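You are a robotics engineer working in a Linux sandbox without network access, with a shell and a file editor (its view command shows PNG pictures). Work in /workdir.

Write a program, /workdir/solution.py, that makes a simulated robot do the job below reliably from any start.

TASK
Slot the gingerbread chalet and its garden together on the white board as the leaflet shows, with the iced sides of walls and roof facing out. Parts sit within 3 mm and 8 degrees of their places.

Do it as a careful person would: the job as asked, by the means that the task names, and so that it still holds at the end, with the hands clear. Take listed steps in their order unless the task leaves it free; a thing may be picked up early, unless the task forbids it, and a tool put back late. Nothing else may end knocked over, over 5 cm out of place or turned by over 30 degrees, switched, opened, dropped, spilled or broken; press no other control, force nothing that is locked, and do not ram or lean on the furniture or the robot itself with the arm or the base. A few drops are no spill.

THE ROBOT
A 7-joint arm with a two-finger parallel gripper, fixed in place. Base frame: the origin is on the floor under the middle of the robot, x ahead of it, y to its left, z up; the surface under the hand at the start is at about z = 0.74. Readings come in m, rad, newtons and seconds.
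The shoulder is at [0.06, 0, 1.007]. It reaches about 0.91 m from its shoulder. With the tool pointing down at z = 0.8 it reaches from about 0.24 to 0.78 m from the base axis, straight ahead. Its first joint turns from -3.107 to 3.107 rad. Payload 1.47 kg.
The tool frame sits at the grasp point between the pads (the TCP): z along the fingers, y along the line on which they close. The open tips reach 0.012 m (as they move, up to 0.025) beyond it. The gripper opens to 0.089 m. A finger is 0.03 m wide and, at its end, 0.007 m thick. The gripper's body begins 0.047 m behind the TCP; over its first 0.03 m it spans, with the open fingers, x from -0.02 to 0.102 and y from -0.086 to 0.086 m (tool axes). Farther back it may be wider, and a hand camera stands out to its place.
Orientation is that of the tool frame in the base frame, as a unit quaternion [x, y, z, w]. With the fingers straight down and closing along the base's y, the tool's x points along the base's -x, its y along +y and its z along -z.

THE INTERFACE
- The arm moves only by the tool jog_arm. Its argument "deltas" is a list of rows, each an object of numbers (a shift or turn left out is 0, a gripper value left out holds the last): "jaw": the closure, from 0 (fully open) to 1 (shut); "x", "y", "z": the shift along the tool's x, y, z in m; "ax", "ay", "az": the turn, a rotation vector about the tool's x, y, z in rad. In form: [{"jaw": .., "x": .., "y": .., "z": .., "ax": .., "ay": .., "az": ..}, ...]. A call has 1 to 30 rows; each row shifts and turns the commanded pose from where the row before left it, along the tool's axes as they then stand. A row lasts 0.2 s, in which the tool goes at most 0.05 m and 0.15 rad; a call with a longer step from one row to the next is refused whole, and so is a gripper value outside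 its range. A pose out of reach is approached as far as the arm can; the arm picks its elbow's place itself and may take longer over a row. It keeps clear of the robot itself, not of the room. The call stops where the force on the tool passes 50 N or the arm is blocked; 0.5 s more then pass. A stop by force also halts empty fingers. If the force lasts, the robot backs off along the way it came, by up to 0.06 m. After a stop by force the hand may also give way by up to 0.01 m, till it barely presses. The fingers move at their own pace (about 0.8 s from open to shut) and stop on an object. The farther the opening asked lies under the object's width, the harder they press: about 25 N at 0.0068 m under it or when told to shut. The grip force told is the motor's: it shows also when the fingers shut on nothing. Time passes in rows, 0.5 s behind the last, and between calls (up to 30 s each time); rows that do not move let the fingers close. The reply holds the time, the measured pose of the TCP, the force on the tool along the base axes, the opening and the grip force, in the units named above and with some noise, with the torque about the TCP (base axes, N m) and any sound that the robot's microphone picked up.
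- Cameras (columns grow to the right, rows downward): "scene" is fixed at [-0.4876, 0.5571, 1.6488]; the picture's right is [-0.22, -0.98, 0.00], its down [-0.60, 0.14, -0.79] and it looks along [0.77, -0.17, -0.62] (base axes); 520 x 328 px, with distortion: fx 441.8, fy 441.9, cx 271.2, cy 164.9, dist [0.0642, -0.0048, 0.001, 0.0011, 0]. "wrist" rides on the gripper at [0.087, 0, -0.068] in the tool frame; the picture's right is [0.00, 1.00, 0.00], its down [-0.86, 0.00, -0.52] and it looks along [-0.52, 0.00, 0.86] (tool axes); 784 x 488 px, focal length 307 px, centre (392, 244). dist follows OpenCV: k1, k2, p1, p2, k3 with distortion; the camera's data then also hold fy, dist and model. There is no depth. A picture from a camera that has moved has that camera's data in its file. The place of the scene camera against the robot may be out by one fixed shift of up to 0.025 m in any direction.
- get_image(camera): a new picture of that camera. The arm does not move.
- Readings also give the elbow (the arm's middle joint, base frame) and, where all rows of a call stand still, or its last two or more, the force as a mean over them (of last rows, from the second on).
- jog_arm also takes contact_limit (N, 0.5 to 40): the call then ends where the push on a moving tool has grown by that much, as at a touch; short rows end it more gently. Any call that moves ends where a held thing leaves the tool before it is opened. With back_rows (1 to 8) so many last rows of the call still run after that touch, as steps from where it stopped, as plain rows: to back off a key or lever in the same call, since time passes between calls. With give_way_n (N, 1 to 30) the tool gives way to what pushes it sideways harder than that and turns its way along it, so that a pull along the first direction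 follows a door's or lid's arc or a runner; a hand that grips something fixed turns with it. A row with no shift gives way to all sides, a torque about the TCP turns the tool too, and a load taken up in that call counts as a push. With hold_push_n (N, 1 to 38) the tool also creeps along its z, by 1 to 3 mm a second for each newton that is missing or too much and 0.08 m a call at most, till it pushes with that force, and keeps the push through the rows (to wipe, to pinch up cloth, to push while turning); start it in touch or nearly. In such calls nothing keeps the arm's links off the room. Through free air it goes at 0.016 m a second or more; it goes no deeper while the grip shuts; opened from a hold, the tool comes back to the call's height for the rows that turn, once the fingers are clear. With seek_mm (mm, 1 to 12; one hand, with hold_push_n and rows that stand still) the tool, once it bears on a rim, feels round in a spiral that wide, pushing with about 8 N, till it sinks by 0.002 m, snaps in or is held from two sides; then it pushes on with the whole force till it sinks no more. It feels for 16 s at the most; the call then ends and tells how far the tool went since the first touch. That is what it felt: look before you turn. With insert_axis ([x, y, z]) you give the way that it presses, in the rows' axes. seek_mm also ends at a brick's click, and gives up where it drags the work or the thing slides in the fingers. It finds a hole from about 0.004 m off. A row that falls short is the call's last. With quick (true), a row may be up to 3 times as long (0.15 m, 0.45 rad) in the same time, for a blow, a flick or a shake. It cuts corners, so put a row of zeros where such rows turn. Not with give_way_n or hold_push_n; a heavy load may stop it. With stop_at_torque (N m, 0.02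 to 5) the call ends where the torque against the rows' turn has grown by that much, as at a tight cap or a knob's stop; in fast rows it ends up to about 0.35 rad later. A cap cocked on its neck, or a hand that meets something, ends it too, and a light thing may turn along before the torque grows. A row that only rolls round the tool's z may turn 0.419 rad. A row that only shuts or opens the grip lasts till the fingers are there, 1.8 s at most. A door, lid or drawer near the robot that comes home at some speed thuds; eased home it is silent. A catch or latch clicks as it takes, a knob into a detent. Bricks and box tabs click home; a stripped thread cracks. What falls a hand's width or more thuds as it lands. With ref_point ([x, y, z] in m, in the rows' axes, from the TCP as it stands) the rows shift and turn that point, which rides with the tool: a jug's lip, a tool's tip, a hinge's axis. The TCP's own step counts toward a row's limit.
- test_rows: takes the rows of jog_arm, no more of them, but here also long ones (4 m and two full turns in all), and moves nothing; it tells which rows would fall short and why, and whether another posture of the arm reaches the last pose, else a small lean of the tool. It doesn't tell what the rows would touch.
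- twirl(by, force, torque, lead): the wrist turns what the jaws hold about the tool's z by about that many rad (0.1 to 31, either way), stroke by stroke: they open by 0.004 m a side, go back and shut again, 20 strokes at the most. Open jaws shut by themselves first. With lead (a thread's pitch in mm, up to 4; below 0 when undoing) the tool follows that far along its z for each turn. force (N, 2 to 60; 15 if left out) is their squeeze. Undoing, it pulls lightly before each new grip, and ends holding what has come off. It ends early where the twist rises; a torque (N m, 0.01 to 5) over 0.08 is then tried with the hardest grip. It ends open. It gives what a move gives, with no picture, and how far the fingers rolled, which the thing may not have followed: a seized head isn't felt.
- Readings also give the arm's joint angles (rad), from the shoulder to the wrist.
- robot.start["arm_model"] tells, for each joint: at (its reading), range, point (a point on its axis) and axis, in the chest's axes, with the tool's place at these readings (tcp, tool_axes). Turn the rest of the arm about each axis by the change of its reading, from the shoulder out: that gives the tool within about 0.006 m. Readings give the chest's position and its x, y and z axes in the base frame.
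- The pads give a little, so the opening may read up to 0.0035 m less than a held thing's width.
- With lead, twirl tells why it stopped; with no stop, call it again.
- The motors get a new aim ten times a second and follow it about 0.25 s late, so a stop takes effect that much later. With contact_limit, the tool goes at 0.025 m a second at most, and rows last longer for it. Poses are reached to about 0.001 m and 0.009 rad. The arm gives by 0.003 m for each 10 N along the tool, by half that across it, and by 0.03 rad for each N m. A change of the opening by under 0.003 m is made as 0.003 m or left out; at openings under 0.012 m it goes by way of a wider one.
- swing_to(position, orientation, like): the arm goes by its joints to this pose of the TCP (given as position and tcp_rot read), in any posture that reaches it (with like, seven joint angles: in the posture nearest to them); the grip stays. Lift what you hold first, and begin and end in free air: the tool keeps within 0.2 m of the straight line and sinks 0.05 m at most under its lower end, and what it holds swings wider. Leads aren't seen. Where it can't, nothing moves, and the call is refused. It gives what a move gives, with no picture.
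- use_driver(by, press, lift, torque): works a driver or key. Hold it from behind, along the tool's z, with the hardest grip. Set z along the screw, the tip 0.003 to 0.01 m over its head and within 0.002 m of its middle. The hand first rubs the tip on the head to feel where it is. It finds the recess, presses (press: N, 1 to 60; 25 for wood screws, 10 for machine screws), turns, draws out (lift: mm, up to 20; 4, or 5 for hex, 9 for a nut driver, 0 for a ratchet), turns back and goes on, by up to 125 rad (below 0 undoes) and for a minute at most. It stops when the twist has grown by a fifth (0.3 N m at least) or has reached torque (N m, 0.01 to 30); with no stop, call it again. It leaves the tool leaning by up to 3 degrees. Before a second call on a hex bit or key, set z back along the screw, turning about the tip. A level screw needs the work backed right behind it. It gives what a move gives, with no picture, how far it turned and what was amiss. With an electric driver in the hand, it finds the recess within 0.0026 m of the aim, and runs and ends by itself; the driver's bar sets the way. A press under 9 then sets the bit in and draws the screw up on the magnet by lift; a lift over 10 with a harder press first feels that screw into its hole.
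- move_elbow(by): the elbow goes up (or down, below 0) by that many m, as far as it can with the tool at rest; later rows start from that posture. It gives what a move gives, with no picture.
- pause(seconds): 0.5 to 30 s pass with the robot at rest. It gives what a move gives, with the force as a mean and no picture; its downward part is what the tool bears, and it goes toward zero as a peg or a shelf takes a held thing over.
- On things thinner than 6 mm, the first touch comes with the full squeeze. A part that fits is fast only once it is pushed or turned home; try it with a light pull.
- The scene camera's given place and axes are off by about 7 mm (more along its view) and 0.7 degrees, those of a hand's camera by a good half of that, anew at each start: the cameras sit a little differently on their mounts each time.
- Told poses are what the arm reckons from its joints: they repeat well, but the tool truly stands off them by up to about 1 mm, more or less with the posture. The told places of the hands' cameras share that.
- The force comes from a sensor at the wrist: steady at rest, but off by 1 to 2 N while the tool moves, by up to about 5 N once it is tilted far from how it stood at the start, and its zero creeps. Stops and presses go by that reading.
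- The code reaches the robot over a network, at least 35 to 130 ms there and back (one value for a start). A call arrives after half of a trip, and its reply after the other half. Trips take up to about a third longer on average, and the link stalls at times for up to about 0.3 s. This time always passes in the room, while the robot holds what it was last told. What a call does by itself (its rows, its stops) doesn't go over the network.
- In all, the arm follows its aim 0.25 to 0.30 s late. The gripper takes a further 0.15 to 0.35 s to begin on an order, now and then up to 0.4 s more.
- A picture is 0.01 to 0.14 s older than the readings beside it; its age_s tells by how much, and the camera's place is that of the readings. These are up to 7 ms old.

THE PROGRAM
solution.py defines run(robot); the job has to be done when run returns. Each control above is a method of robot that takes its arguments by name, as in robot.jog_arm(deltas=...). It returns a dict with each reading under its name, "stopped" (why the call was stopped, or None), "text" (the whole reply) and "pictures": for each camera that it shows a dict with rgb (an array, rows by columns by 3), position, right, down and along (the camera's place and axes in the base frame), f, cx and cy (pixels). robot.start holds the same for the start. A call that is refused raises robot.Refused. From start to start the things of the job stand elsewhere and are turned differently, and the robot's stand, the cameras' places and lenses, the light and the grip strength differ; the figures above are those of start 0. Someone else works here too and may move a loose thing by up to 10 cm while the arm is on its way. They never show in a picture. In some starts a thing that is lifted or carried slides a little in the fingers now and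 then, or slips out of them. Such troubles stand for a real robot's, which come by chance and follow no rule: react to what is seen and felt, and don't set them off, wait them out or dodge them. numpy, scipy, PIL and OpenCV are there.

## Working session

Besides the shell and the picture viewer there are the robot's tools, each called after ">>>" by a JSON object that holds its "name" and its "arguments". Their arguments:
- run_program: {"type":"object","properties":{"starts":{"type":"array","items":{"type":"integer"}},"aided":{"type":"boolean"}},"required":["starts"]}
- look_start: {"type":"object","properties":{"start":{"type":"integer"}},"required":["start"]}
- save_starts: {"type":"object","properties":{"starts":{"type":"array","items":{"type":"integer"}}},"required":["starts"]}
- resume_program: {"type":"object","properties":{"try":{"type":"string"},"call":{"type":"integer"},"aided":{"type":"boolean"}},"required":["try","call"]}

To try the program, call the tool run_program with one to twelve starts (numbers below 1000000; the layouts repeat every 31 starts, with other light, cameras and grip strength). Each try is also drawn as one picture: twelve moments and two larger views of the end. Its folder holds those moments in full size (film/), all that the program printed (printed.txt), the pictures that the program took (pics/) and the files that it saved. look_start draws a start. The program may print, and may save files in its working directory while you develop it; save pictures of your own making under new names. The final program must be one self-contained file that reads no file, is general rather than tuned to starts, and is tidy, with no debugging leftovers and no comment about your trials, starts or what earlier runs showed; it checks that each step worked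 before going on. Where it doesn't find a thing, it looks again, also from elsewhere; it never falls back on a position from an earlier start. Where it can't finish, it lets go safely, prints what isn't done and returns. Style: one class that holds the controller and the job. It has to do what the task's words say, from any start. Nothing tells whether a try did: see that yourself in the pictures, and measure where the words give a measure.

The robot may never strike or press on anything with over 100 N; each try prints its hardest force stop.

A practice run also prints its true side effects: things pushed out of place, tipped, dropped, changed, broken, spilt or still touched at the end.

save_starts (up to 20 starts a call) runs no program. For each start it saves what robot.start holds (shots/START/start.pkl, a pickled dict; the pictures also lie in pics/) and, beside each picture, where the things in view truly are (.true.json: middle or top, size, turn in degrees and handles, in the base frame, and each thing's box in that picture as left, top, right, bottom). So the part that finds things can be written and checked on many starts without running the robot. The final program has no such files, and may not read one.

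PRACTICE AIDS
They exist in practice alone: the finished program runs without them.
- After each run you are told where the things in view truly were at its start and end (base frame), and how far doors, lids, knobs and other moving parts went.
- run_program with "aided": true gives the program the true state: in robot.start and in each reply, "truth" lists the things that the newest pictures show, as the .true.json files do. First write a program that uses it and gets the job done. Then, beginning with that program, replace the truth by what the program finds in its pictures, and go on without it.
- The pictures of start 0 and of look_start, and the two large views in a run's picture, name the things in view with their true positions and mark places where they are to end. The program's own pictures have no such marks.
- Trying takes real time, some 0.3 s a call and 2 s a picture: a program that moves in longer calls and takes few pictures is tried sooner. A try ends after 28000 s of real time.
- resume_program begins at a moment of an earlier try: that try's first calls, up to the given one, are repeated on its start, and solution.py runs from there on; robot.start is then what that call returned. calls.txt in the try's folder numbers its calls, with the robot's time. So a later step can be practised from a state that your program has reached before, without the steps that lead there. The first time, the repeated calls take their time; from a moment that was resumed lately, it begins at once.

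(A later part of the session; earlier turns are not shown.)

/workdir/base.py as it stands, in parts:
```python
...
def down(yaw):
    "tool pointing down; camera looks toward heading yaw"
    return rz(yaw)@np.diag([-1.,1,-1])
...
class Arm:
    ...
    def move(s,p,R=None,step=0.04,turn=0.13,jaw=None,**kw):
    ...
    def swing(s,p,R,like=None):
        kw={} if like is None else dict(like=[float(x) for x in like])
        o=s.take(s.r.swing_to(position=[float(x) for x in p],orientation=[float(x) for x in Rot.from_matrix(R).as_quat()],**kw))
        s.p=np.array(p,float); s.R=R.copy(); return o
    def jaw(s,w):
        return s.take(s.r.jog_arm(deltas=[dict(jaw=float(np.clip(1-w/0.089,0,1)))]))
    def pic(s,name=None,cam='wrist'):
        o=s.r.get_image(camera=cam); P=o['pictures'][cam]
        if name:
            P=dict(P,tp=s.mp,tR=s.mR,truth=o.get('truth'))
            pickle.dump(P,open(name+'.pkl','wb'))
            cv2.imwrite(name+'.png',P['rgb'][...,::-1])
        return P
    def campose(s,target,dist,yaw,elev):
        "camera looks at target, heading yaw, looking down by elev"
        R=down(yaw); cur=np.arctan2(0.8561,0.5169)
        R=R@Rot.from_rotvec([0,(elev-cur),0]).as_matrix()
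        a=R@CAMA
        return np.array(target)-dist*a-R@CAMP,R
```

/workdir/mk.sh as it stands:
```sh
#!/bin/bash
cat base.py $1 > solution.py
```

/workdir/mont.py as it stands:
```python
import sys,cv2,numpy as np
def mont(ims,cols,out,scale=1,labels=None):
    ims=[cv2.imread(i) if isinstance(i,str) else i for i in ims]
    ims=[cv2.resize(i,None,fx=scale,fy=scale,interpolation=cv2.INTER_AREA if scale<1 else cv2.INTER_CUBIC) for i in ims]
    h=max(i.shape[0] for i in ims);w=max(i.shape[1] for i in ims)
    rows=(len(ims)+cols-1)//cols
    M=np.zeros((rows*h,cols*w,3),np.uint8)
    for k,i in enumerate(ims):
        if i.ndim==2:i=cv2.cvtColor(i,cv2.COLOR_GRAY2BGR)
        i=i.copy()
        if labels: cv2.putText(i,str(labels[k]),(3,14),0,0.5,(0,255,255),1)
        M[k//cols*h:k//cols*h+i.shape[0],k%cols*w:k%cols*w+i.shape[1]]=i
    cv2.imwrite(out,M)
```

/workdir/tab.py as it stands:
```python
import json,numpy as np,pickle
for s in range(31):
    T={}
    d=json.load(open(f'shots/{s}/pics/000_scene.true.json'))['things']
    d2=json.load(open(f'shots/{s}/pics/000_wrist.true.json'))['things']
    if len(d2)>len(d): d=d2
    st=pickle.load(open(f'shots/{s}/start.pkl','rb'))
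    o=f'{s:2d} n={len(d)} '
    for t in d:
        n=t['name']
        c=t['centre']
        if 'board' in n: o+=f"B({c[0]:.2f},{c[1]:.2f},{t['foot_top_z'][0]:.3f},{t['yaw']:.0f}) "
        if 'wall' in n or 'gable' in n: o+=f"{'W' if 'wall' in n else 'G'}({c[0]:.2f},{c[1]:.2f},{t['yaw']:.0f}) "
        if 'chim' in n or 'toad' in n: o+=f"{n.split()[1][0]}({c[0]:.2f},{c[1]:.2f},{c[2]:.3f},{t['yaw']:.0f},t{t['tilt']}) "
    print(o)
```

```bash
cd /workdir; cat runs/007*/printed.txt | cut -c1-260
```

```text
a t 0.8 dp [-0.5  0.1  0.1] dr [-2. -2.  2.] F [0.1, 0.3, -0.1] [-0.02, 0.02, 0.01] 0.0888 0.1 [ 1.52  1.12 -2.08  2.16  0.92  1.69  2.34]
SHORT [ 0.02 -0.03  0.03] finger_force: 0.1
joint angles: [2.121, 2.019, -2.011, 2.74, 1.468, 1.984, 2.618]
elbow: [-0.0433, 0.2579, 0.9]
out of reach, approached as far as the arm can: row 6 (row 6: the arm would meet the robot's body; short by 0.009 m and 0.0 rad)
joints allow a turn about the tool's z of: [0.349, -0.175]

b t 5.0 dp [0.6 0.4 0.7] dr [-4.  0.  2.] F [-0.5, -0.1, -0.3] [-0.01, -0.06, -0.01] 0.0888 0.0 [ 1.38  1.33 -2.13  2.13  1.04  1.88  2.24]
swing t 8.3 dp [ 0.2  0.3 -0.1] dr [-2.83  0.    0.  ] F [-0.1, 0.2, -0.1] [-0.02, -0.01, 0.01] 0.0888 0.0 [-0.23 -0.05  0.03  2.47 -0.    0.72  1.37]
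t: 8.3
position: [0.4502, -0.0797, 0.8499]
tcp_rot: [0.707, -0.707, 0.001, 0.001]
ft_force: [-0.1, 0.2, -0.1]
wrist_torque: [-0.02, -0.01, 0.01]
opening: 0.0888
finger_force: 0.0
joint angles: [-0.23, -0.051, 0.03, 2.47, -0.002, 0.723, 1.372]
elbow: [0.097, -0.0071, 1.3019]
chest position: [-0.0001, -0.0, 1.0071]
chest axes: [[1.0, 0.0, 0.0], [0.0, 1.0, 0.0], [0.0, 0.0, 1.0]]
zero t 9.1 dp [ 0.3  0.1 -0.1] dr [-2.83  0.   -1.41] F [0.0, 0.1, -0.1] [0.0, 0.0, 0.0] 0.0888 0.1 [-0.23 -0.05  0.03  2.47  0.    0.72  1.37]
zero t 9.9 dp [ 0.3  0.1 -0.1] dr [-2.83  0.   -1.41] F [0.0, 0.1, -0.1] [0.0, 0.01, 0.0] 0.0888 0.0 [-0.23 -0.05  0.03  2.47  0.    0.72  1.37]
zero t 10.8 dp [ 0.3  0.1 -0.1] dr [-2.83  0.   -1.41] F [-0.1, 0.0, -0.1] [0.01, -0.01, 0.0] 0.0888 0.2 [-0.23 -0.05  0.03  2.47  0.    0.72  1.37]
zero t 11.6 dp [ 0.3  0.1 -0.1] dr [-2.83  0.   -1.41] F [-0.1, 0.0, 0.0] [0.0, -0.01, 0.0] 0.0888 0.1 [-0.23 -0.05  0.03  2.47  0.    0.72  1.37]
tiny t 12.4 dp [-0.   0.1 -0.1] dr [-2.83  0.   -1.41] F [-0.1, 0.1, -0.1] [0.0, -0.01, 0.01] 0.0888 0.1 [-0.23 -0.05  0.03  2.47  0.    0.72  1.37]
tiny t 13.2 dp [-0.3  0.1 -0.1] dr [-2.83  0.   -1.41] F [-0.1, 0.1, -0.2] [0.0, -0.01, 0.0] 0.0888 0.1 [-0.23 -0.05  0.03  2.47  0.    0.72  1.37]
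tiny t 14.1 dp [-0.6  0.1 -0.1] dr [-2.83  0.   -1.41] F [-0.1, 0.0, 0.0] [0.0, -0.02, 0.0] 0.0888 0.0 [-0.23 -0.05  0.03  2.47  0.    0.72  1.37]
tiny t 14.9 dp [0.1 0.  0. ] dr [-2.83  0.   -1.41] F [-0.3, 0.2, -0.2] [-0.02, -0.04, 0.0] 0.0888 0.0 [-0.23 -0.05  0.03  2.46  0.    0.72  1.37]
c t 16.1 dp [-0.4 -0.1  0.1] dr [-2.83  0.   -2.83] F [-0.3, 0.2, -0.1] [-0.02, -0.04, 0.0] 0.0888 0.2 [-0.24 -0.01  0.02  2.61 -0.    0.54  1.36]
w0.089 t 17.7 dp [-0.2  0.2 -0.4] dr [-1.41  1.41 -2.83] F [-0.3, 0.2, 0.1] [-0.02, -0.03, 0.01] 0.0888 0.1 [-0.24  0.04  0.02  2.62 -0.    0.49  1.36]
STOP stopped in row 21: the force on the tool changed by as much as was asked; the commanded pose now lies on the row's line, as far along as the tool got
[ 0.42 -0.08  0.77] [-0.4, 0.3, 0.6] stopped in row 21: the force on the tool changed by as much as was asked; the commanded pose now lies on the row's line, as far along as the tool got
   [ 0.42 -0.08  0.77] [-0.5, 0.3, 0.5]
up t 24.4 dp [-1.2 -0.1  0.2] dr [0. 0. 0.] F [-0.3, 0.2, -0.1] [-0.01, -0.04, -0.01] 0.0888 0.0 [-0.23 -0.01  0.01  2.62 -0.    0.54  1.36]
w0.06 t 26.9 dp [-0.1 -0.2 -0.6] dr [ 1.42  1.41 -0.  ] F [0.0, 0.4, 0.0] [-0.05, 0.0, 0.01] 0.0601 0.0 [-0.23  0.04  0.01  2.62 -0.    0.49  1.36]
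STOP stopped in row 12: the force on the tool changed by as much as was asked; the commanded pose now lies on the row's line, as far along as the tool got
[ 0.42 -0.08  0.78] [0.0, 0.2, 0.3] stopped in row 12: the force on the tool changed by as much as was asked; the commanded pose now lies on the row's line, as far along as the tool got
   [ 0.42 -0.08  0.78] [0.1, 0.2, 0.2]
up t 31.7 dp [-1.3  0.1 -0.2] dr [0. 0. 0.] F [-0.2, 0.2, -0.1] [-0.03, -0.03, 0.0] 0.0601 0.0 [-0.23 -0.01  0.01  2.62 -0.    0.54  1.36]
w0.04 t 33.9 dp [-0.8 -0.2  0. ] dr [0. 0. 0.] F [-0.3, 0.0, 0.1] [0.01, -0.04, 0.01] 0.04 0.1 [-0.23  0.03  0.01  2.62 -0.    0.49  1.36]
STOP stopped in row 8: the force on the tool changed by as much as was asked; the commanded pose now lies on the row's line, as far along as the tool got
[ 0.42 -0.08  0.78] [-0.2, 0.3, 0.6] stopped in row 8: the force on the tool changed by as much as was asked; the commanded pose now lies on the row's line, as far along as the tool got
   [ 0.42 -0.08  0.78] [0.0, 0.1, 0.1]
up t 38.1 dp [-1.   1.   0.1] dr [0. 0. 0.] F [-0.2, 0.0, -0.1] [0.01, -0.03, 0.0] 0.04 0.1 [-0.23 -0.01  0.01  2.61 -0.    0.54  1.36]
w0.031 t 40.4 dp [-0.4  0.6 -0.6] dr [0. 0. 0.] F [0.0, -0.1, 0.0] [0.02, 0.01, 0.01] 0.0308 0.0 [-0.23  0.04  0.01  2.62 -0.    0.49  1.36]
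STOP stopped in row 7: the force on the tool changed by as much as was asked; the commanded pose now lies on the row's line, as far along as the tool got
[ 0.42 -0.08  0.78] [-0.4, 0.4, 0.9] stopped in row 7: the force on the tool changed by as much as was asked; the commanded pose now lies on the row's line, as far along as the tool got
   [ 0.42 -0.08  0.78] [-0.1, 0.2, 0.0]
up t 44.2 dp [-0.4 -0.7  0.3] dr [ 1.41 -1.42  0.  ] F [-0.3, 0.1, -0.1] [-0.01, -0.04, 0.0] 0.0308 0.2 [-0.23 -0.01  0.01  2.61 -0.    0.54  1.36]
w0.018 t 46.3 dp [-0.8 -0.2 -0.4] dr [0. 0. 0.] F [-0.1, 0.1, 0.0] [-0.02, -0.01, 0.01] 0.0181 0.0 [-0.23  0.03  0.01  2.62 -0.    0.49  1.36]
STOP stopped in row 8: the force on the tool changed by as much as was asked; the commanded pose now lies on the row's line, as far along as the tool got
[ 0.42 -0.08  0.78] [-0.1, 0.1, 0.2] stopped in row 8: the force on the tool changed by as much as was asked; the commanded pose now lies on the row's line, as far along as the tool got
   [ 0.42 -0.08  0.78] [-0.2, 0.2, 0.2]
up t 50.5 dp [-0.5  0.8  0. ] dr [0. 0. 0.] F [-0.2, 0.0, -0.2] [0.01, -0.04, 0.0] 0.0181 0.1 [-0.22 -0.01  0.01  2.61 -0.    0.54  1.36]
w0.008 t 52.6 dp [-0.7  0.8 -0.4] dr [0. 0. 0.] F [-0.4, 0.1, 0.1] [-0.01, -0.04, 0.01] 0.008 0.0 [-0.22  0.03  0.01  2.62 -0.    0.49  1.36]
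STOP stopped in row 7: the force on the tool changed by as much as was asked; the commanded pose now lies on the row's line, as far along as the tool got
[ 0.42 -0.08  0.78] [-0.4, 0.5, 1.3] stopped in row 7: the force on the tool changed by as much as was asked; the commanded pose now lies on the row's line, as far along as the tool got
   [ 0.42 -0.08  0.78] [-0.3, 0.1, 0.4]
up t 56.5 dp [-0.8 -0.3  0.7] dr [ 1.41 -1.42  0.  ] F [-0.2, 0.0, 0.0] [0.01, -0.02, 0.0] 0.008 0.1 [-0.22 -0.01  0.    2.61 -0.    0.54  1.36]
w0.0 t 58.7 dp [-0.4 -0.2 -0.4] dr [0. 0. 0.] F [-0.2, 0.1, 0.2] [-0.01, -0.03, 0.0] 0.0 22.7 [-0.22  0.04  0.    2.62 -0.    0.49  1.36]
STOP stopped in row 10: the force on the tool changed by as much as was asked; the commanded pose now lies on the row's line, as far along as the tool got
[ 0.42 -0.08  0.78] [-0.1, 0.1, 0.4] stopped in row 10: the force on the tool changed by as much as was asked; the commanded pose now lies on the row's line, as far along as the tool got
   [ 0.42 -0.08  0.78] [-0.2, 0.2, 0.3]
t: 62.2
position: [0.4199, -0.0803, 0.7808]
tcp_rot: [-0.706, 0.708, -0.001, -0.001]
ft_force: [-0.2, 0.2, 0.3]
mean force: [-0.26, 0.16, 0.5]
wrist_torque: [-0.02, -0.03, 0.01]
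opening: 0.0
finger_force: 22.6
joint angles: [-0.222, 0.051, 0.002, 2.618, -0.003, 0.473, 1.356]
elbow: [0.126, -0.015, 1.297]
chest position: [-0.0001, -0.0, 1.0071]
chest axes: [[1.0, 0.0, 0.0], [0.0, 1.0, 0.0], [0.0, 0.0, 1.0]]
push t 63.2 dp [0.1 0.  0.8] dr [ 2.83 -0.    0.  ] F [-0.2, 0.2, 1.7] [0.0, 0.0, 0.0] 0.0 22.3 [-0.22  0.05  0.    2.62 -0.    0.47  1.35]
zero t 64.4 dp [-0.2  0.   0.8] dr [ 2.83 -0.    0.  ] F [-4.6, 1.3, 12.7] [0.09, 0.11, 0.09] 0.0 22.6 [-0.22  0.05  0.    2.62 -0.    0.47  1.35]
push t 65.2 dp [-0.2  0.   1.8] dr [ 2.83 -0.    0.  ] F [-2.0, 0.6, 6.0] [0.02, 0.04, 0.02] 0.0 22.1 [-0.22  0.05  0.    2.62 -0.    0.47  1.35]
zero t 66.5 dp [-0.2  0.   1.8] dr [ 2.83 -0.    0.  ] F [-2.0, 0.5, 6.0] [0.04, 0.03, 0.01] 0.0 22.8 [-0.22  0.05  0.    2.62 -0.    0.47  1.35]
push t 67.3 dp [-0.2  0.   2.8] dr [ 2.83 -0.    0.  ] F [-2.7, 0.6, 8.3] [0.05, 0.08, 0.02] 0.0 22.2 [-0.22  0.05  0.    2.62 -0.    0.47  1.35]
zero t 68.5 dp [-0.2  0.   2.8] dr [ 2.83 -0.    0.  ] F [-3.0, 0.7, 8.4] [0.04, 0.06, 0.03] 0.0 22.9 [-0.22  0.05  0.    2.62 -0.    0.47  1.35]
up t 69.3 dp [-1.  -0.3 -0.1] dr [ 1.41 -1.42  0.  ] F [-0.1, 0.0, -0.1] [0.02, -0.01, 0.01] 0.0 22.9 [-0.22 -0.01  0.    2.61 -0.    0.54  1.36]
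```

```bash
cd /workdir; cat > e3.py <<'E'
def run(robot):
    np.set_printoptions(precision=4,suppress=True,linewidth=150)
    a=Arm(robot)
    a.swing([0.45,-0.08,0.90],down(np.radians(90)),like=[0,0,0,1.5,0,1.5,1.5])
    for w in (0.089,0.06,0.031,0.018,0.008):
        a.move([0.42,-0.08,0.79]);a.jaw(w)
        o=a.move([0.42,-0.08,0.76],step=0.001,contact_limit=3)
        o=a.take(robot.pause(seconds=0.5)); print(w,a.mp[2]-0.756,o['ft_force'])
    a.move([0.42,-0.08,0.92])
    def take(c,yaw,zg):
        R=down(np.radians(yaw))
        a.move([c[0],c[1],0.92],R,jaw=0.7)
        a.move([c[0],c[1],zg],R,step=0.02)
        a.pic(f'pre{a.n}')
        o=a.jaw(0.0); print(o['opening'],o['finger_force'],o['ft_force'])
        o=a.move([c[0],c[1],0.92],R,step=0.01); print(o['opening'],o['finger_force'],o['ft_force'])
        a.pic(f'held{a.n}'); a.n+=1
    def lay(x,y,h,ang=0.6):
        R=down(np.radians(94))
        a.move([x,y,0.92],R)
        a.move([x,y,0.756+h+0.006],R,step=0.02)
        Q=Rot.from_rotvec([0,-ang,0]).as_matrix()
        b=np.array([x,y,0.756+0.005])
        a.move(b+Q@[0,0,h],Q@R)
        a.jaw(0.06)
        a.move(a.p+Q@[0,0,0.06]+[0.02,0,0.0],step=0.01)
        a.move(a.p+[0,0,0.08],R)
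    take([0.325,0.159],94,0.818)
    lay(0.50,-0.015,0.065,-0.6)
    take([0.415,0.165],94,0.838)
    lay(0.44,-0.145,0.086,-0.6)
    for i,(t,d,yaw,el) in enumerate([([0.53,-0.015,0.76],0.15,90,90),([0.49,-0.145,0.76],0.15,90,90),([0.47,-0.08,0.76],0.2,135,60),([0.39,0.163,0.76],0.22,90,80)]):
        p,R=a.campose(t,d,np.radians(yaw),np.radians(el)); a.move(p,R); a.pic(f'flat{i}')
E
./mk.sh e3.py
```

```text
(no output)
```

>>> {"name": "run_program", "arguments": {"starts": [1], "aided": true}}

```text
start 1: the program ran to its end; ended at 87 s after 54 calls; force stops 0; side effects: none; picture: runs/008_start1/film.png
truly, at the start (base frame, m): gingerbread board middle [0.45, -0.08, 0.748], turned -89.0 degrees; gingerbread side wall middle [0.325, 0.159, 0.783], turned -86.0 degrees; gingerbread gable middle [0.415, 0.165, 0.798], turned -86.0 degrees; gingerbread side wall middle [0.37, 0.162, 0.783], turned -86.0 degrees; gingerbread gable middle [0.46, 0.168, 0.798], turned -86.0 degrees; gingerbread roof plank middle [0.292, -0.408, 0.744], turned 167.0 degrees; gingerbread roof plank middle [0.363, -0.336, 0.744], turned -7.0 degrees; gingerbread roof plank middle [0.29, -0.249, 0.744], turned 11.0 degrees; gingerbread roof plank middle [0.437, -0.331, 0.744], turned -166.0 degrees; sugar ridge beam middle [0.567, -0.311, 0.746], turned -2.0 degrees; red-dotted fir half middle [0.613, 0.134, 0.789], turned -89.0 degrees; white-dotted fir half middle [0.614, 0.064, 0.784], turned -89.0 degrees; red-dotted fir half middle [0.615, -0.006, 0.789], turned -89.0 degrees; white-dotted fir half middle [0.616, -0.076, 0.784], turned -89.0 degrees; gingerbread chimney middle [0.545, 0.115, 0.759], turned 111.0 degrees; marzipan toadstool middle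 [0.297, -0.169, 0.759], turned -85.0 degrees
truly, at the end (base frame, m): gingerbread board middle [0.45, -0.08, 0.748], turned -89.0 degrees; gingerbread side wall middle [0.526, -0.013, 0.759], turned -88.0 degrees; gingerbread gable middle [0.484, -0.145, 0.759], turned -87.0 degrees; gingerbread side wall middle [0.37, 0.162, 0.783], turned -86.0 degrees; gingerbread gable middle [0.46, 0.168, 0.798], turned -86.0 degrees; gingerbread roof plank middle [0.292, -0.408, 0.744], turned 167.0 degrees; gingerbread roof plank middle [0.363, -0.336, 0.744], turned -7.0 degrees; gingerbread roof plank middle [0.29, -0.249, 0.744], turned 11.0 degrees; gingerbread roof plank middle [0.437, -0.331, 0.744], turned -166.0 degrees; sugar ridge beam middle [0.567, -0.311, 0.746], turned -2.0 degrees; red-dotted fir half middle [0.62, 0.133, 0.789], turned -89.0 degrees; white-dotted fir half middle [0.621, 0.063, 0.784], turned -89.0 degrees; red-dotted fir half middle [0.622, -0.006, 0.789], turned -89.0 degrees; white-dotted fir half middle [0.623, -0.075, 0.784], turned -89.0 degrees; gingerbread chimney middle [0.545, 0.115, 0.759], turned 111.0 degrees; marzipan toadstool middle [0.297, -0.169, 0.759], turned -85.0 degrees
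STOP stopped in row 24: the force on the tool changed by as much as was asked; the commanded pose now lies on the row's line, as far along as the tool got
0.089 0.012700000000000045 [-0.4, 0.0, 0.3]
STOP stopped in row 14: the force on the tool changed by as much as was asked; the commanded pose now lies on the row's line, as far along as the tool got
0.06 0.021399999999999975 [-0.5, 0.2, 1.3]
STOP stopped in row 11: the force on the tool changed by as much as was asked; the commanded pose now lies on the row's line, as far along as the tool got
0.031 0.0252 [-0.3, 0.3, 0.4]
STOP stopped in row 10: the force on the tool changed by as much as was asked; the commanded pose now lies on the row's line, as far along as the tool got
0.018 0.025599999999999956 [-0.1, 0.2, 0.2]
STOP stopped in row 11: the force on the tool changed by as much as was asked; the commanded pose now lies on the row's line, as far along as the tool got
0.008 0.025399999999999978 [-0.2, 0.1, 0.1]
0.0064 27.0 [-0.2, 0.2, 0.0]
0.0064 27.1 [-0.3, 0.1, -0.3]
0.0064 27.5 [-0.2, -0.1, 0.1]
0.006 27.5 [-0.2, 0.0, -0.6]
```

```bash
cd /workdir; python3 -c "
from mont import *
R='runs/008_start1/'
f=lambda n:cv2.imread(R+n+'.png')[::-1,::-1]
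mont([f(n) for n in 'held0 held1 flat0 flat1 flat2 flat3'.split()],2,'v/b.png',1.0)
"
```

```text
(no output)
```

View /workdir/v/b.png

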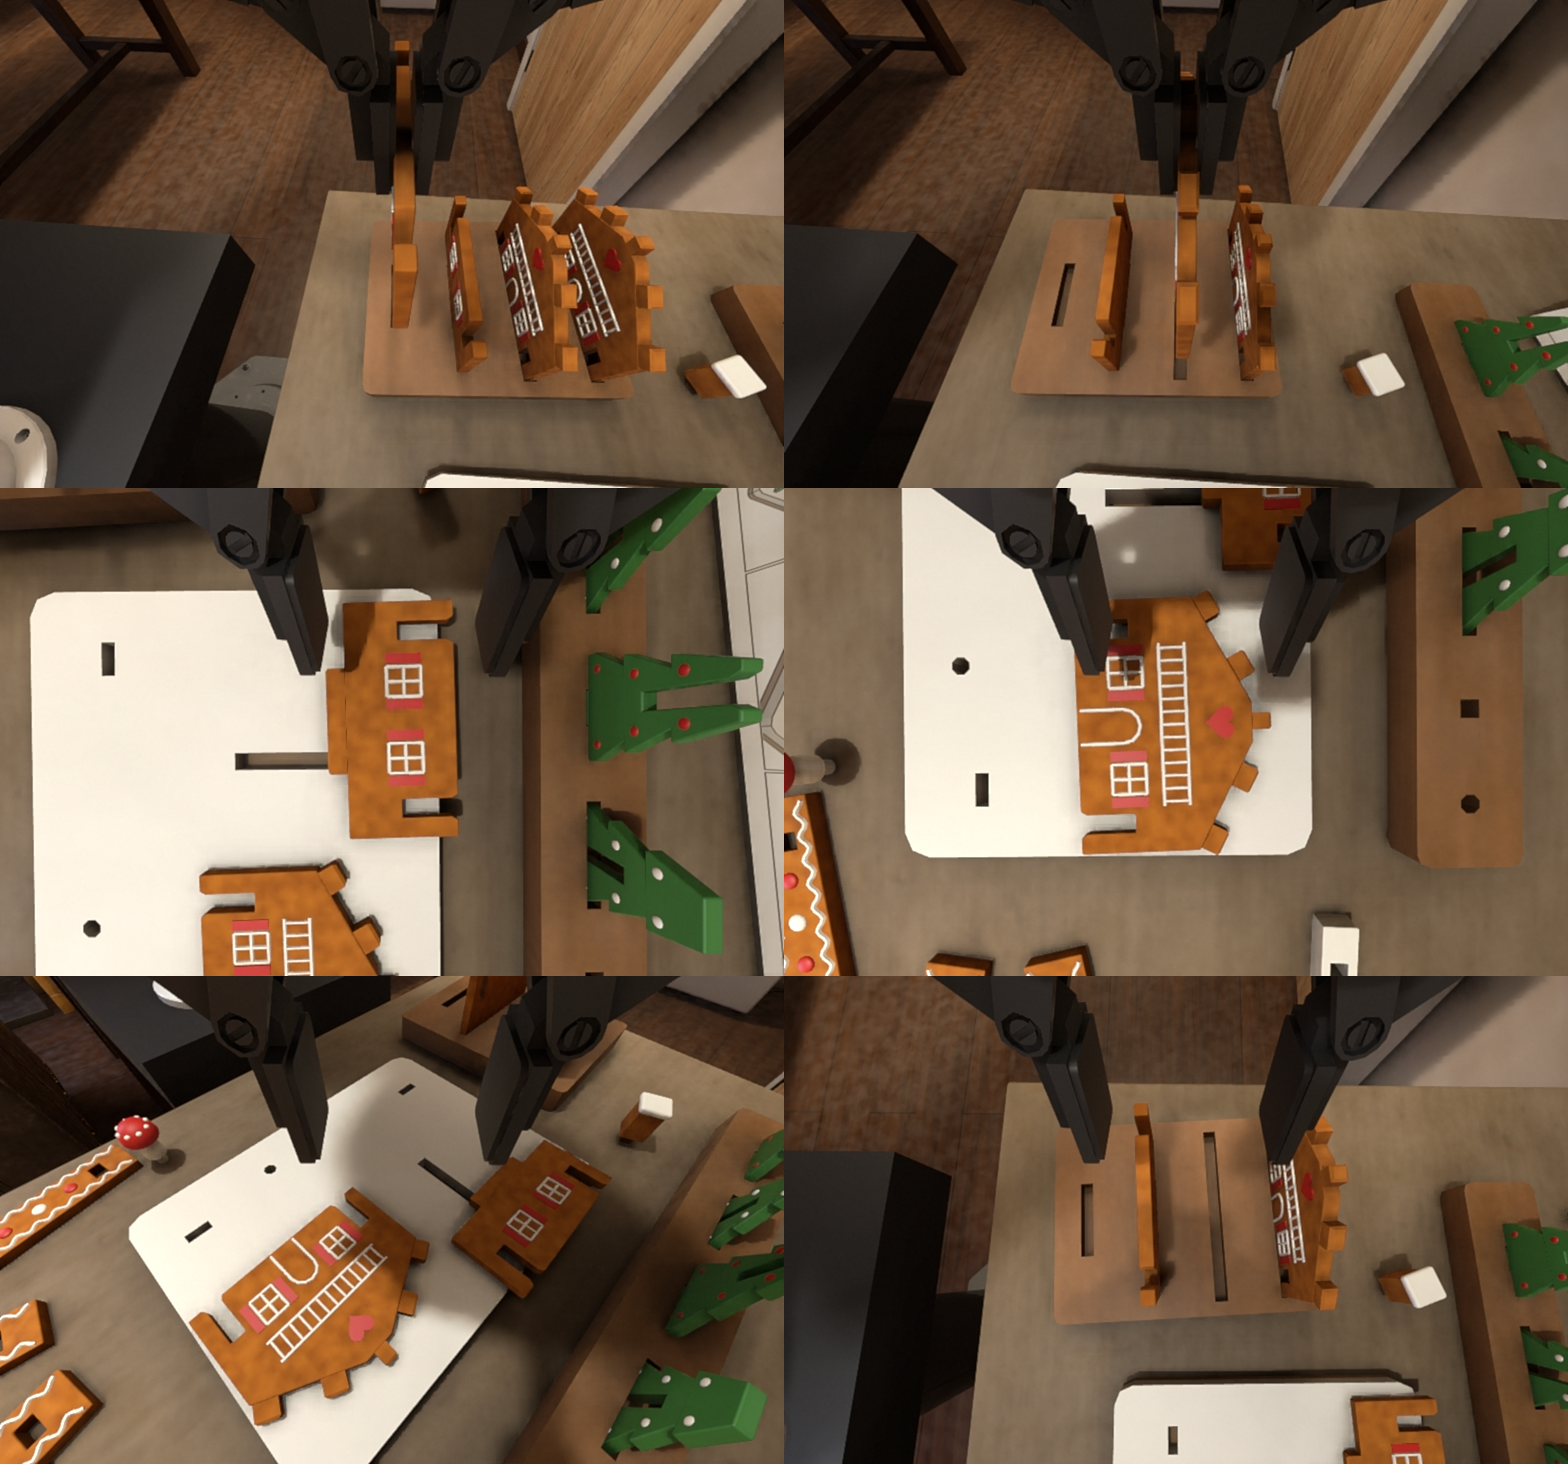

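```bash
cd /workdir
cat > vis0.py <<'E'
import numpy as np, cv2, pickle
from scipy.spatial.transform import Rotation as Rot
from scipy.optimize import least_squares
def T(p=(0,0,0),R=None):
    M=np.eye(4);M[:3,3]=p
    if R is not None:M[:3,:3]=R
    return M
def tw(x): return T(x[:3],Rot.from_rotvec(x[3:]).as_matrix())
def rz(a): return Rot.from_rotvec([0,0,a]).as_matrix()
def load(n):
    P=pickle.load(open(n+'.pkl','rb'))
    R=np.c_[P['right'],P['down'],P['along']];U,_,V=np.linalg.svd(R)
    P['T']=T(P['position'],U@V);return P
def proj(Tc,X):
    q=(X-Tc[:3,3])@Tc[:3,:3]
    return np.c_[306.6*q[:,0]/q[:,2]+392,306.6*q[:,1]/q[:,2]+244]
def ortho(P,Tc,M,x0,x1,y0,y1,s):
    "plane z=0 of frame M, mm; s px/mm; y up"
    xs=x0+(np.arange(int((x1-x0)*s))+.5)/s;ys=y1-(np.arange(int((y1-y0)*s))+.5)/s
    X,Y=np.meshgrid(xs,ys);Q=np.c_[X.ravel(),Y.ravel(),0*X.ravel()]/1000@M[:3,:3].T+M[:3,3]
    u=proj(Tc,Q).astype(np.float32).reshape(*X.shape,2)
    return cv2.remap(P['rgb'][...,::-1].copy(),u[...,0],u[...,1],cv2.INTER_CUBIC)
def grid(im,x0,x1,y0,y1,s,step=10,gain=1.0):
    im=np.clip(im*gain,0,255).astype(np.uint8);o=im.copy()
    for x in range(int(np.ceil(x0/step))*step,int(x1)+1,step):
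        u=int(round((x-x0)*s));cv2.line(o,(u,0),(u,im.shape[0]),(255,255,0),1);cv2.putText(im,str(x),(u+2,10),0,.4,(255,0,255),1);cv2.putText(o,str(x),(u+2,10),0,.4,(255,0,255),1)
    for y in range(int(np.ceil(y0/step))*step,int(y1)+1,step):
        v=int(round((y1-y)*s));cv2.line(o,(0,v),(im.shape[1],v),(255,255,0),1);cv2.putText(im,str(y),(0,v-2),0,.4,(255,0,255),1);cv2.putText(o,str(y),(0,v-2),0,.4,(255,0,255),1)
    return cv2.addWeighted(im,.65,o,.35,0)
E
cat > e5.py <<'E'
def run(robot):
    np.set_printoptions(precision=4,suppress=True,linewidth=150)
    a=Arm(robot)
    a.swing([0.45,-0.08,0.95],down(np.radians(90)),like=[0,0,0,1.5,0,1.5,1.5])
    k=0
    B=np.array([0.45,-0.08,0.756])
    for t,d,yaw,el in [(B,.22,90,90),(B,.22,90,60),(B,.25,135,75),(B,.22,180,60),(B,.22,180,85),(B,.25,225,75),(B,.22,270,60),(B,.22,270,90),(B+[0.025,0,0],.13,270,90),(B+[-.06,-.06,0],.13,270,90),(B+[-.06,.07,0],.13,270,90)]:
        p,R=a.campose(t,d,np.radians(yaw),np.radians(el)); a.move(p,R); a.pic(f'cal{k}'); k+=1
    a.move([0.45,-0.15,0.92],down(np.radians(270)))
    for t,d,yaw,el in [([.363,-.336,.748],.13,270,90),([.437,-.331,.748],.13,270,90),([.567,-.311,.753],.13,270,90),([.567,-.311,.748],.14,270,55),([.297,-.169,.76],.15,270,50)]:
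        p,R=a.campose(t,d,np.radians(yaw),np.radians(el)); a.move(p+[0,0,0.0],R); a.pic(f'part{k}'); k+=1
        a.move(a.p+[0,0,0.04])
    def take(c,yaw,zg,w=0.7):
        R=down(np.radians(yaw))
        a.move([c[0],c[1],0.92],R,jaw=w)
        a.move([c[0],c[1],zg],R,step=0.02)
        o=a.jaw(0.0); print(o['opening'],o['finger_force'],o['ft_force'])
        o=a.move([c[0],c[1],0.92],R,step=0.01)
        a.pic(f'held{a.n}'); a.n+=1
    def lay(x,y,h,ang=0.6,yaw=91):
        R=down(np.radians(yaw))
        a.move([x,y,0.92],R)
        a.move([x,y,0.756+h+0.006],R,step=0.02)
        Q=Rot.from_rotvec([0,-ang,0]).as_matrix()
        b=np.array([x,y,0.756+0.005])
        a.move(b+Q@[0,0,h],Q@R)
        a.jaw(0.06)
        a.move(a.p+Q@[0,0,0.06]+[0.02,0,0.0],step=0.01)
        a.move(a.p+[0,0,0.08],R)
    a.move([0.45,-0.1,0.92],down(np.radians(180)))
    take([0.613,0.134],91,0.83); lay(0.43,0.0,0.078,-0.7)
    take([0.614,0.064],91,0.82); lay(0.43,-0.08,0.068,-0.7)
    take([0.545,0.115],111,0.79,0.5); lay(0.45,-0.14,0.05,-1.0,111)
    take([0.297,-0.169],91,0.787,0.5); lay(0.41,-0.18,0.047,-1.0)
    for i,(t,d,yaw,el) in enumerate([([0.47,0.0,0.76],0.13,90,90),([0.47,-0.08,0.76],0.13,90,90),([0.47,-0.15,0.76],0.13,90,90),([0.47,-0.15,0.76],0.14,180,70),([0.47,-0.04,0.76],0.14,180,70)]):
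        p,R=a.campose(t,d,np.radians(yaw),np.radians(el)); a.move(p,R); a.pic(f'flat{i}')
E
./mk.sh e5.py
```

```text
(no output)
```

>>> {"name": "run_program", "arguments": {"starts": [1], "aided": true}}

```text
start 1: the program ran to its end; ended at 134 s after 94 calls; force stops 0; side effects: ginger chimney broken; ginger toadstool broken; picture: runs/009_start1/film.png
truly, at the start (base frame, m): gingerbread board middle [0.45, -0.08, 0.748], turned -89.0 degrees; gingerbread side wall middle [0.325, 0.159, 0.783], turned -86.0 degrees; gingerbread gable middle [0.415, 0.165, 0.798], turned -86.0 degrees; gingerbread side wall middle [0.37, 0.162, 0.783], turned -86.0 degrees; gingerbread gable middle [0.46, 0.168, 0.798], turned -86.0 degrees; gingerbread roof plank middle [0.292, -0.408, 0.744], turned 167.0 degrees; gingerbread roof plank middle [0.363, -0.336, 0.744], turned -7.0 degrees; gingerbread roof plank middle [0.29, -0.249, 0.744], turned 11.0 degrees; gingerbread roof plank middle [0.437, -0.331, 0.744], turned -166.0 degrees; sugar ridge beam middle [0.567, -0.311, 0.746], turned -2.0 degrees; red-dotted fir half middle [0.613, 0.134, 0.789], turned -89.0 degrees; white-dotted fir half middle [0.614, 0.064, 0.784], turned -89.0 degrees; red-dotted fir half middle [0.615, -0.006, 0.789], turned -89.0 degrees; white-dotted fir half middle [0.616, -0.076, 0.784], turned -89.0 degrees; gingerbread chimney middle [0.545, 0.115, 0.759], turned 111.0 degrees; marzipan toadstool middle [0.297, -0.169, 0.759], turned -85.0 degrees
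truly, at the end (base frame, m): gingerbread board middle [0.45, -0.08, 0.748], turned -89.0 degrees; gingerbread side wall middle [0.325, 0.159, 0.783], turned -86.0 degrees; gingerbread gable middle [0.415, 0.165, 0.798], turned -86.0 degrees; gingerbread side wall middle [0.37, 0.162, 0.783], turned -86.0 degrees; gingerbread gable middle [0.46, 0.168, 0.798], turned -86.0 degrees; gingerbread roof plank middle [0.292, -0.408, 0.744], turned 167.0 degrees; gingerbread roof plank middle [0.363, -0.336, 0.744], turned -7.0 degrees; gingerbread roof plank middle [0.29, -0.249, 0.744], turned 11.0 degrees; gingerbread roof plank middle [0.437, -0.331, 0.744], turned -166.0 degrees; sugar ridge beam middle [0.567, -0.311, 0.746], turned -2.0 degrees; red-dotted fir half middle [0.469, 0.002, 0.758], turned -89.0 degrees; white-dotted fir half middle [0.464, -0.09, 0.759], turned -85.0 degrees; red-dotted fir half middle [0.616, -0.006, 0.789], turned -89.0 degrees; white-dotted fir half middle [0.617, -0.076, 0.784], turned -89.0 degrees; gingerbread chimney middle [0.476, -0.135, 0.763], turned 83.0 degrees; marzipan toadstool middle [0.424, -0.184, 0.765], turned -89.0 degrees
0.0043 26.3 [-0.1, 0.1, 0.2]
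0.0048 26.7 [0.0, 0.0, 0.2]
0.0148 27.4 [-0.1, -0.1, 0.1]
SHORT [-0.0333  0.0011 -0.0151] ing: 0.0596
finger_force: 0.1
joint angles: [-0.073, 1.419, -0.541, 0.429, 0.218, 2.307, 0.815]
elbow: [0.3543, -0.049, 1.007]
out of reach, approached as far as the arm can: row 5 (row 5: the arm is stretched; short by 0.006 m and 0.0 rad)
joints allow a turn about the tool's z of: [2.269, -4.014]

0.0204 28.2 [-0.3, 0.0, 0.6]
```

```bash
cd /workdir; python3 -c "
from mont import *
R='runs/009_start1/'
f=lambda n:cv2.imread(R+n+'.png')[::-1,::-1]
mont([f(n) for n in 'held0 held2 held3 part15 flat1 flat2'.split()],2,'v/b.png',1.0)
"
```

```text
(no output)
```

View /workdir/v/b.png

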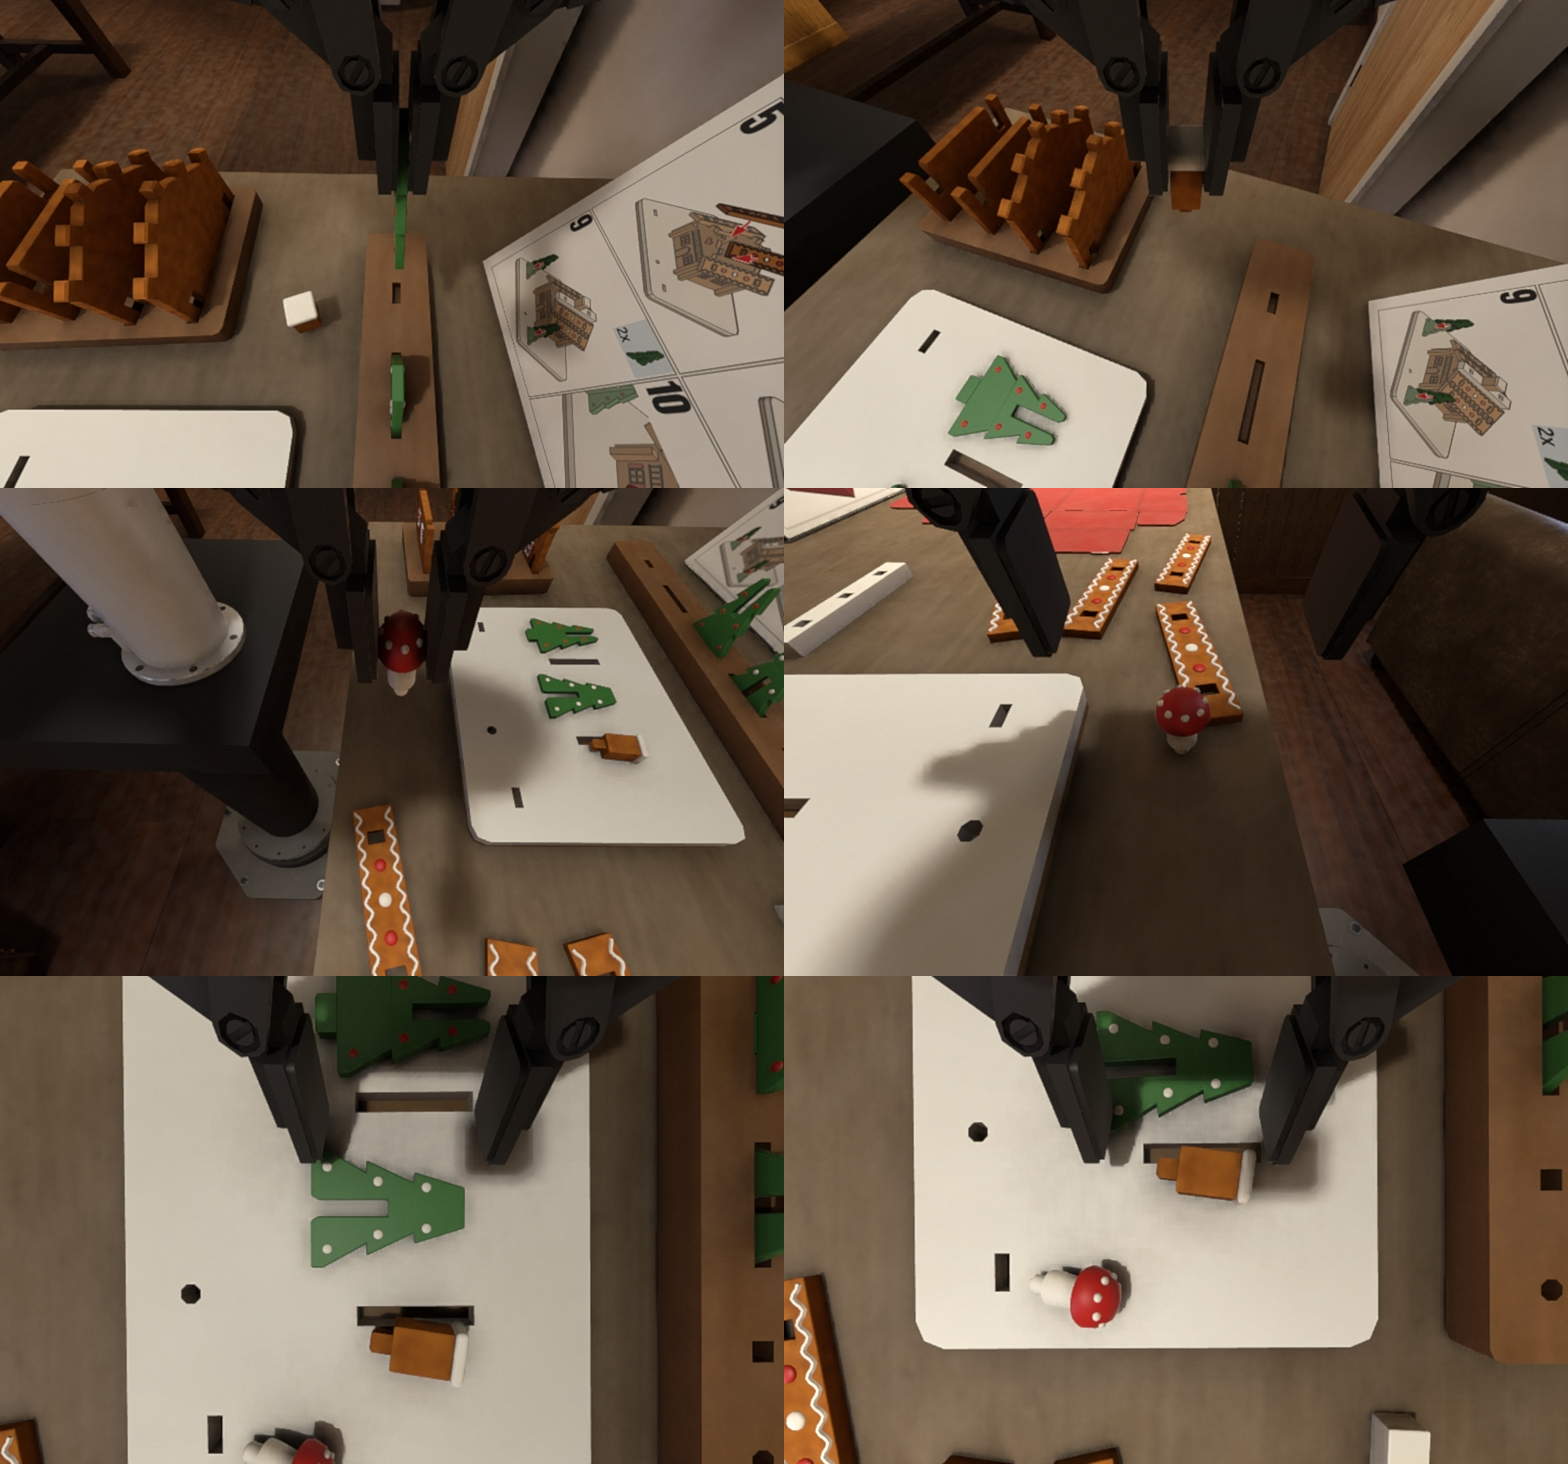

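```bash
cd /workdir; cat > e6.py <<'E'
def run(robot):
    np.set_printoptions(precision=4,suppress=True,linewidth=150)
    a=Arm(robot)
    tr={t['name']:t for t in robot.start['truth']}
    b=tr['gingerbread board']['centre']
    var={(0.45,-0.08):0,(0.39,-0.08):1,(0.45,0.08):2}[(round(b[0],2),round(b[1],2))]
    a.swing([0.45,-0.08,0.95],down(np.radians(180)),like=[0,0,0,1.5,0,1.5,0])
    for n,W in (('gingerbread chimney',0.021),('marzipan toadstool',0.026)):
        t=tr[n];c=t['centre'];yaw=(t['yaw']-135)%90+135
        if W>0.025: yaw=100 if var!=0 else 180
        R=down(np.radians(yaw))
        a.move([c[0],c[1],0.92],R,jaw=0.55)
        zg=0.74+0.0252+(0.017 if W<0.025 else 0.020)
        a.move([c[0],c[1],zg],R,step=0.02)
        if var==0:
            o=a.jaw(0.0); print(n,o['opening'],o['finger_force'],o['ft_force'])
        else:
            w=W+0.002
            while True:
                o=a.jaw(w); o=a.take(robot.pause(seconds=0.5)); print(n,round(w,4),o['opening'],o['finger_force'],o['ft_force'])
                if o['finger_force']>2 or w<0.012: break
                w-=0.003
        o=a.move([c[0],c[1],0.86],R,step=0.01);print(o['opening'],o['finger_force'])
        a.pic(f'held{a.n}'); a.n+=1
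        a.move([c[0],c[1],zg+(0.02 if var==2 else 0.0003)],R,step=0.01)
        o=a.jaw(0.04); print([l for l in o['text'].split('\n') if 'sound' in l or 'hear' in l])
        a.move([c[0],c[1],0.92],R,step=0.02)
E
./mk.sh e6.py
```

```text
(no output)
```

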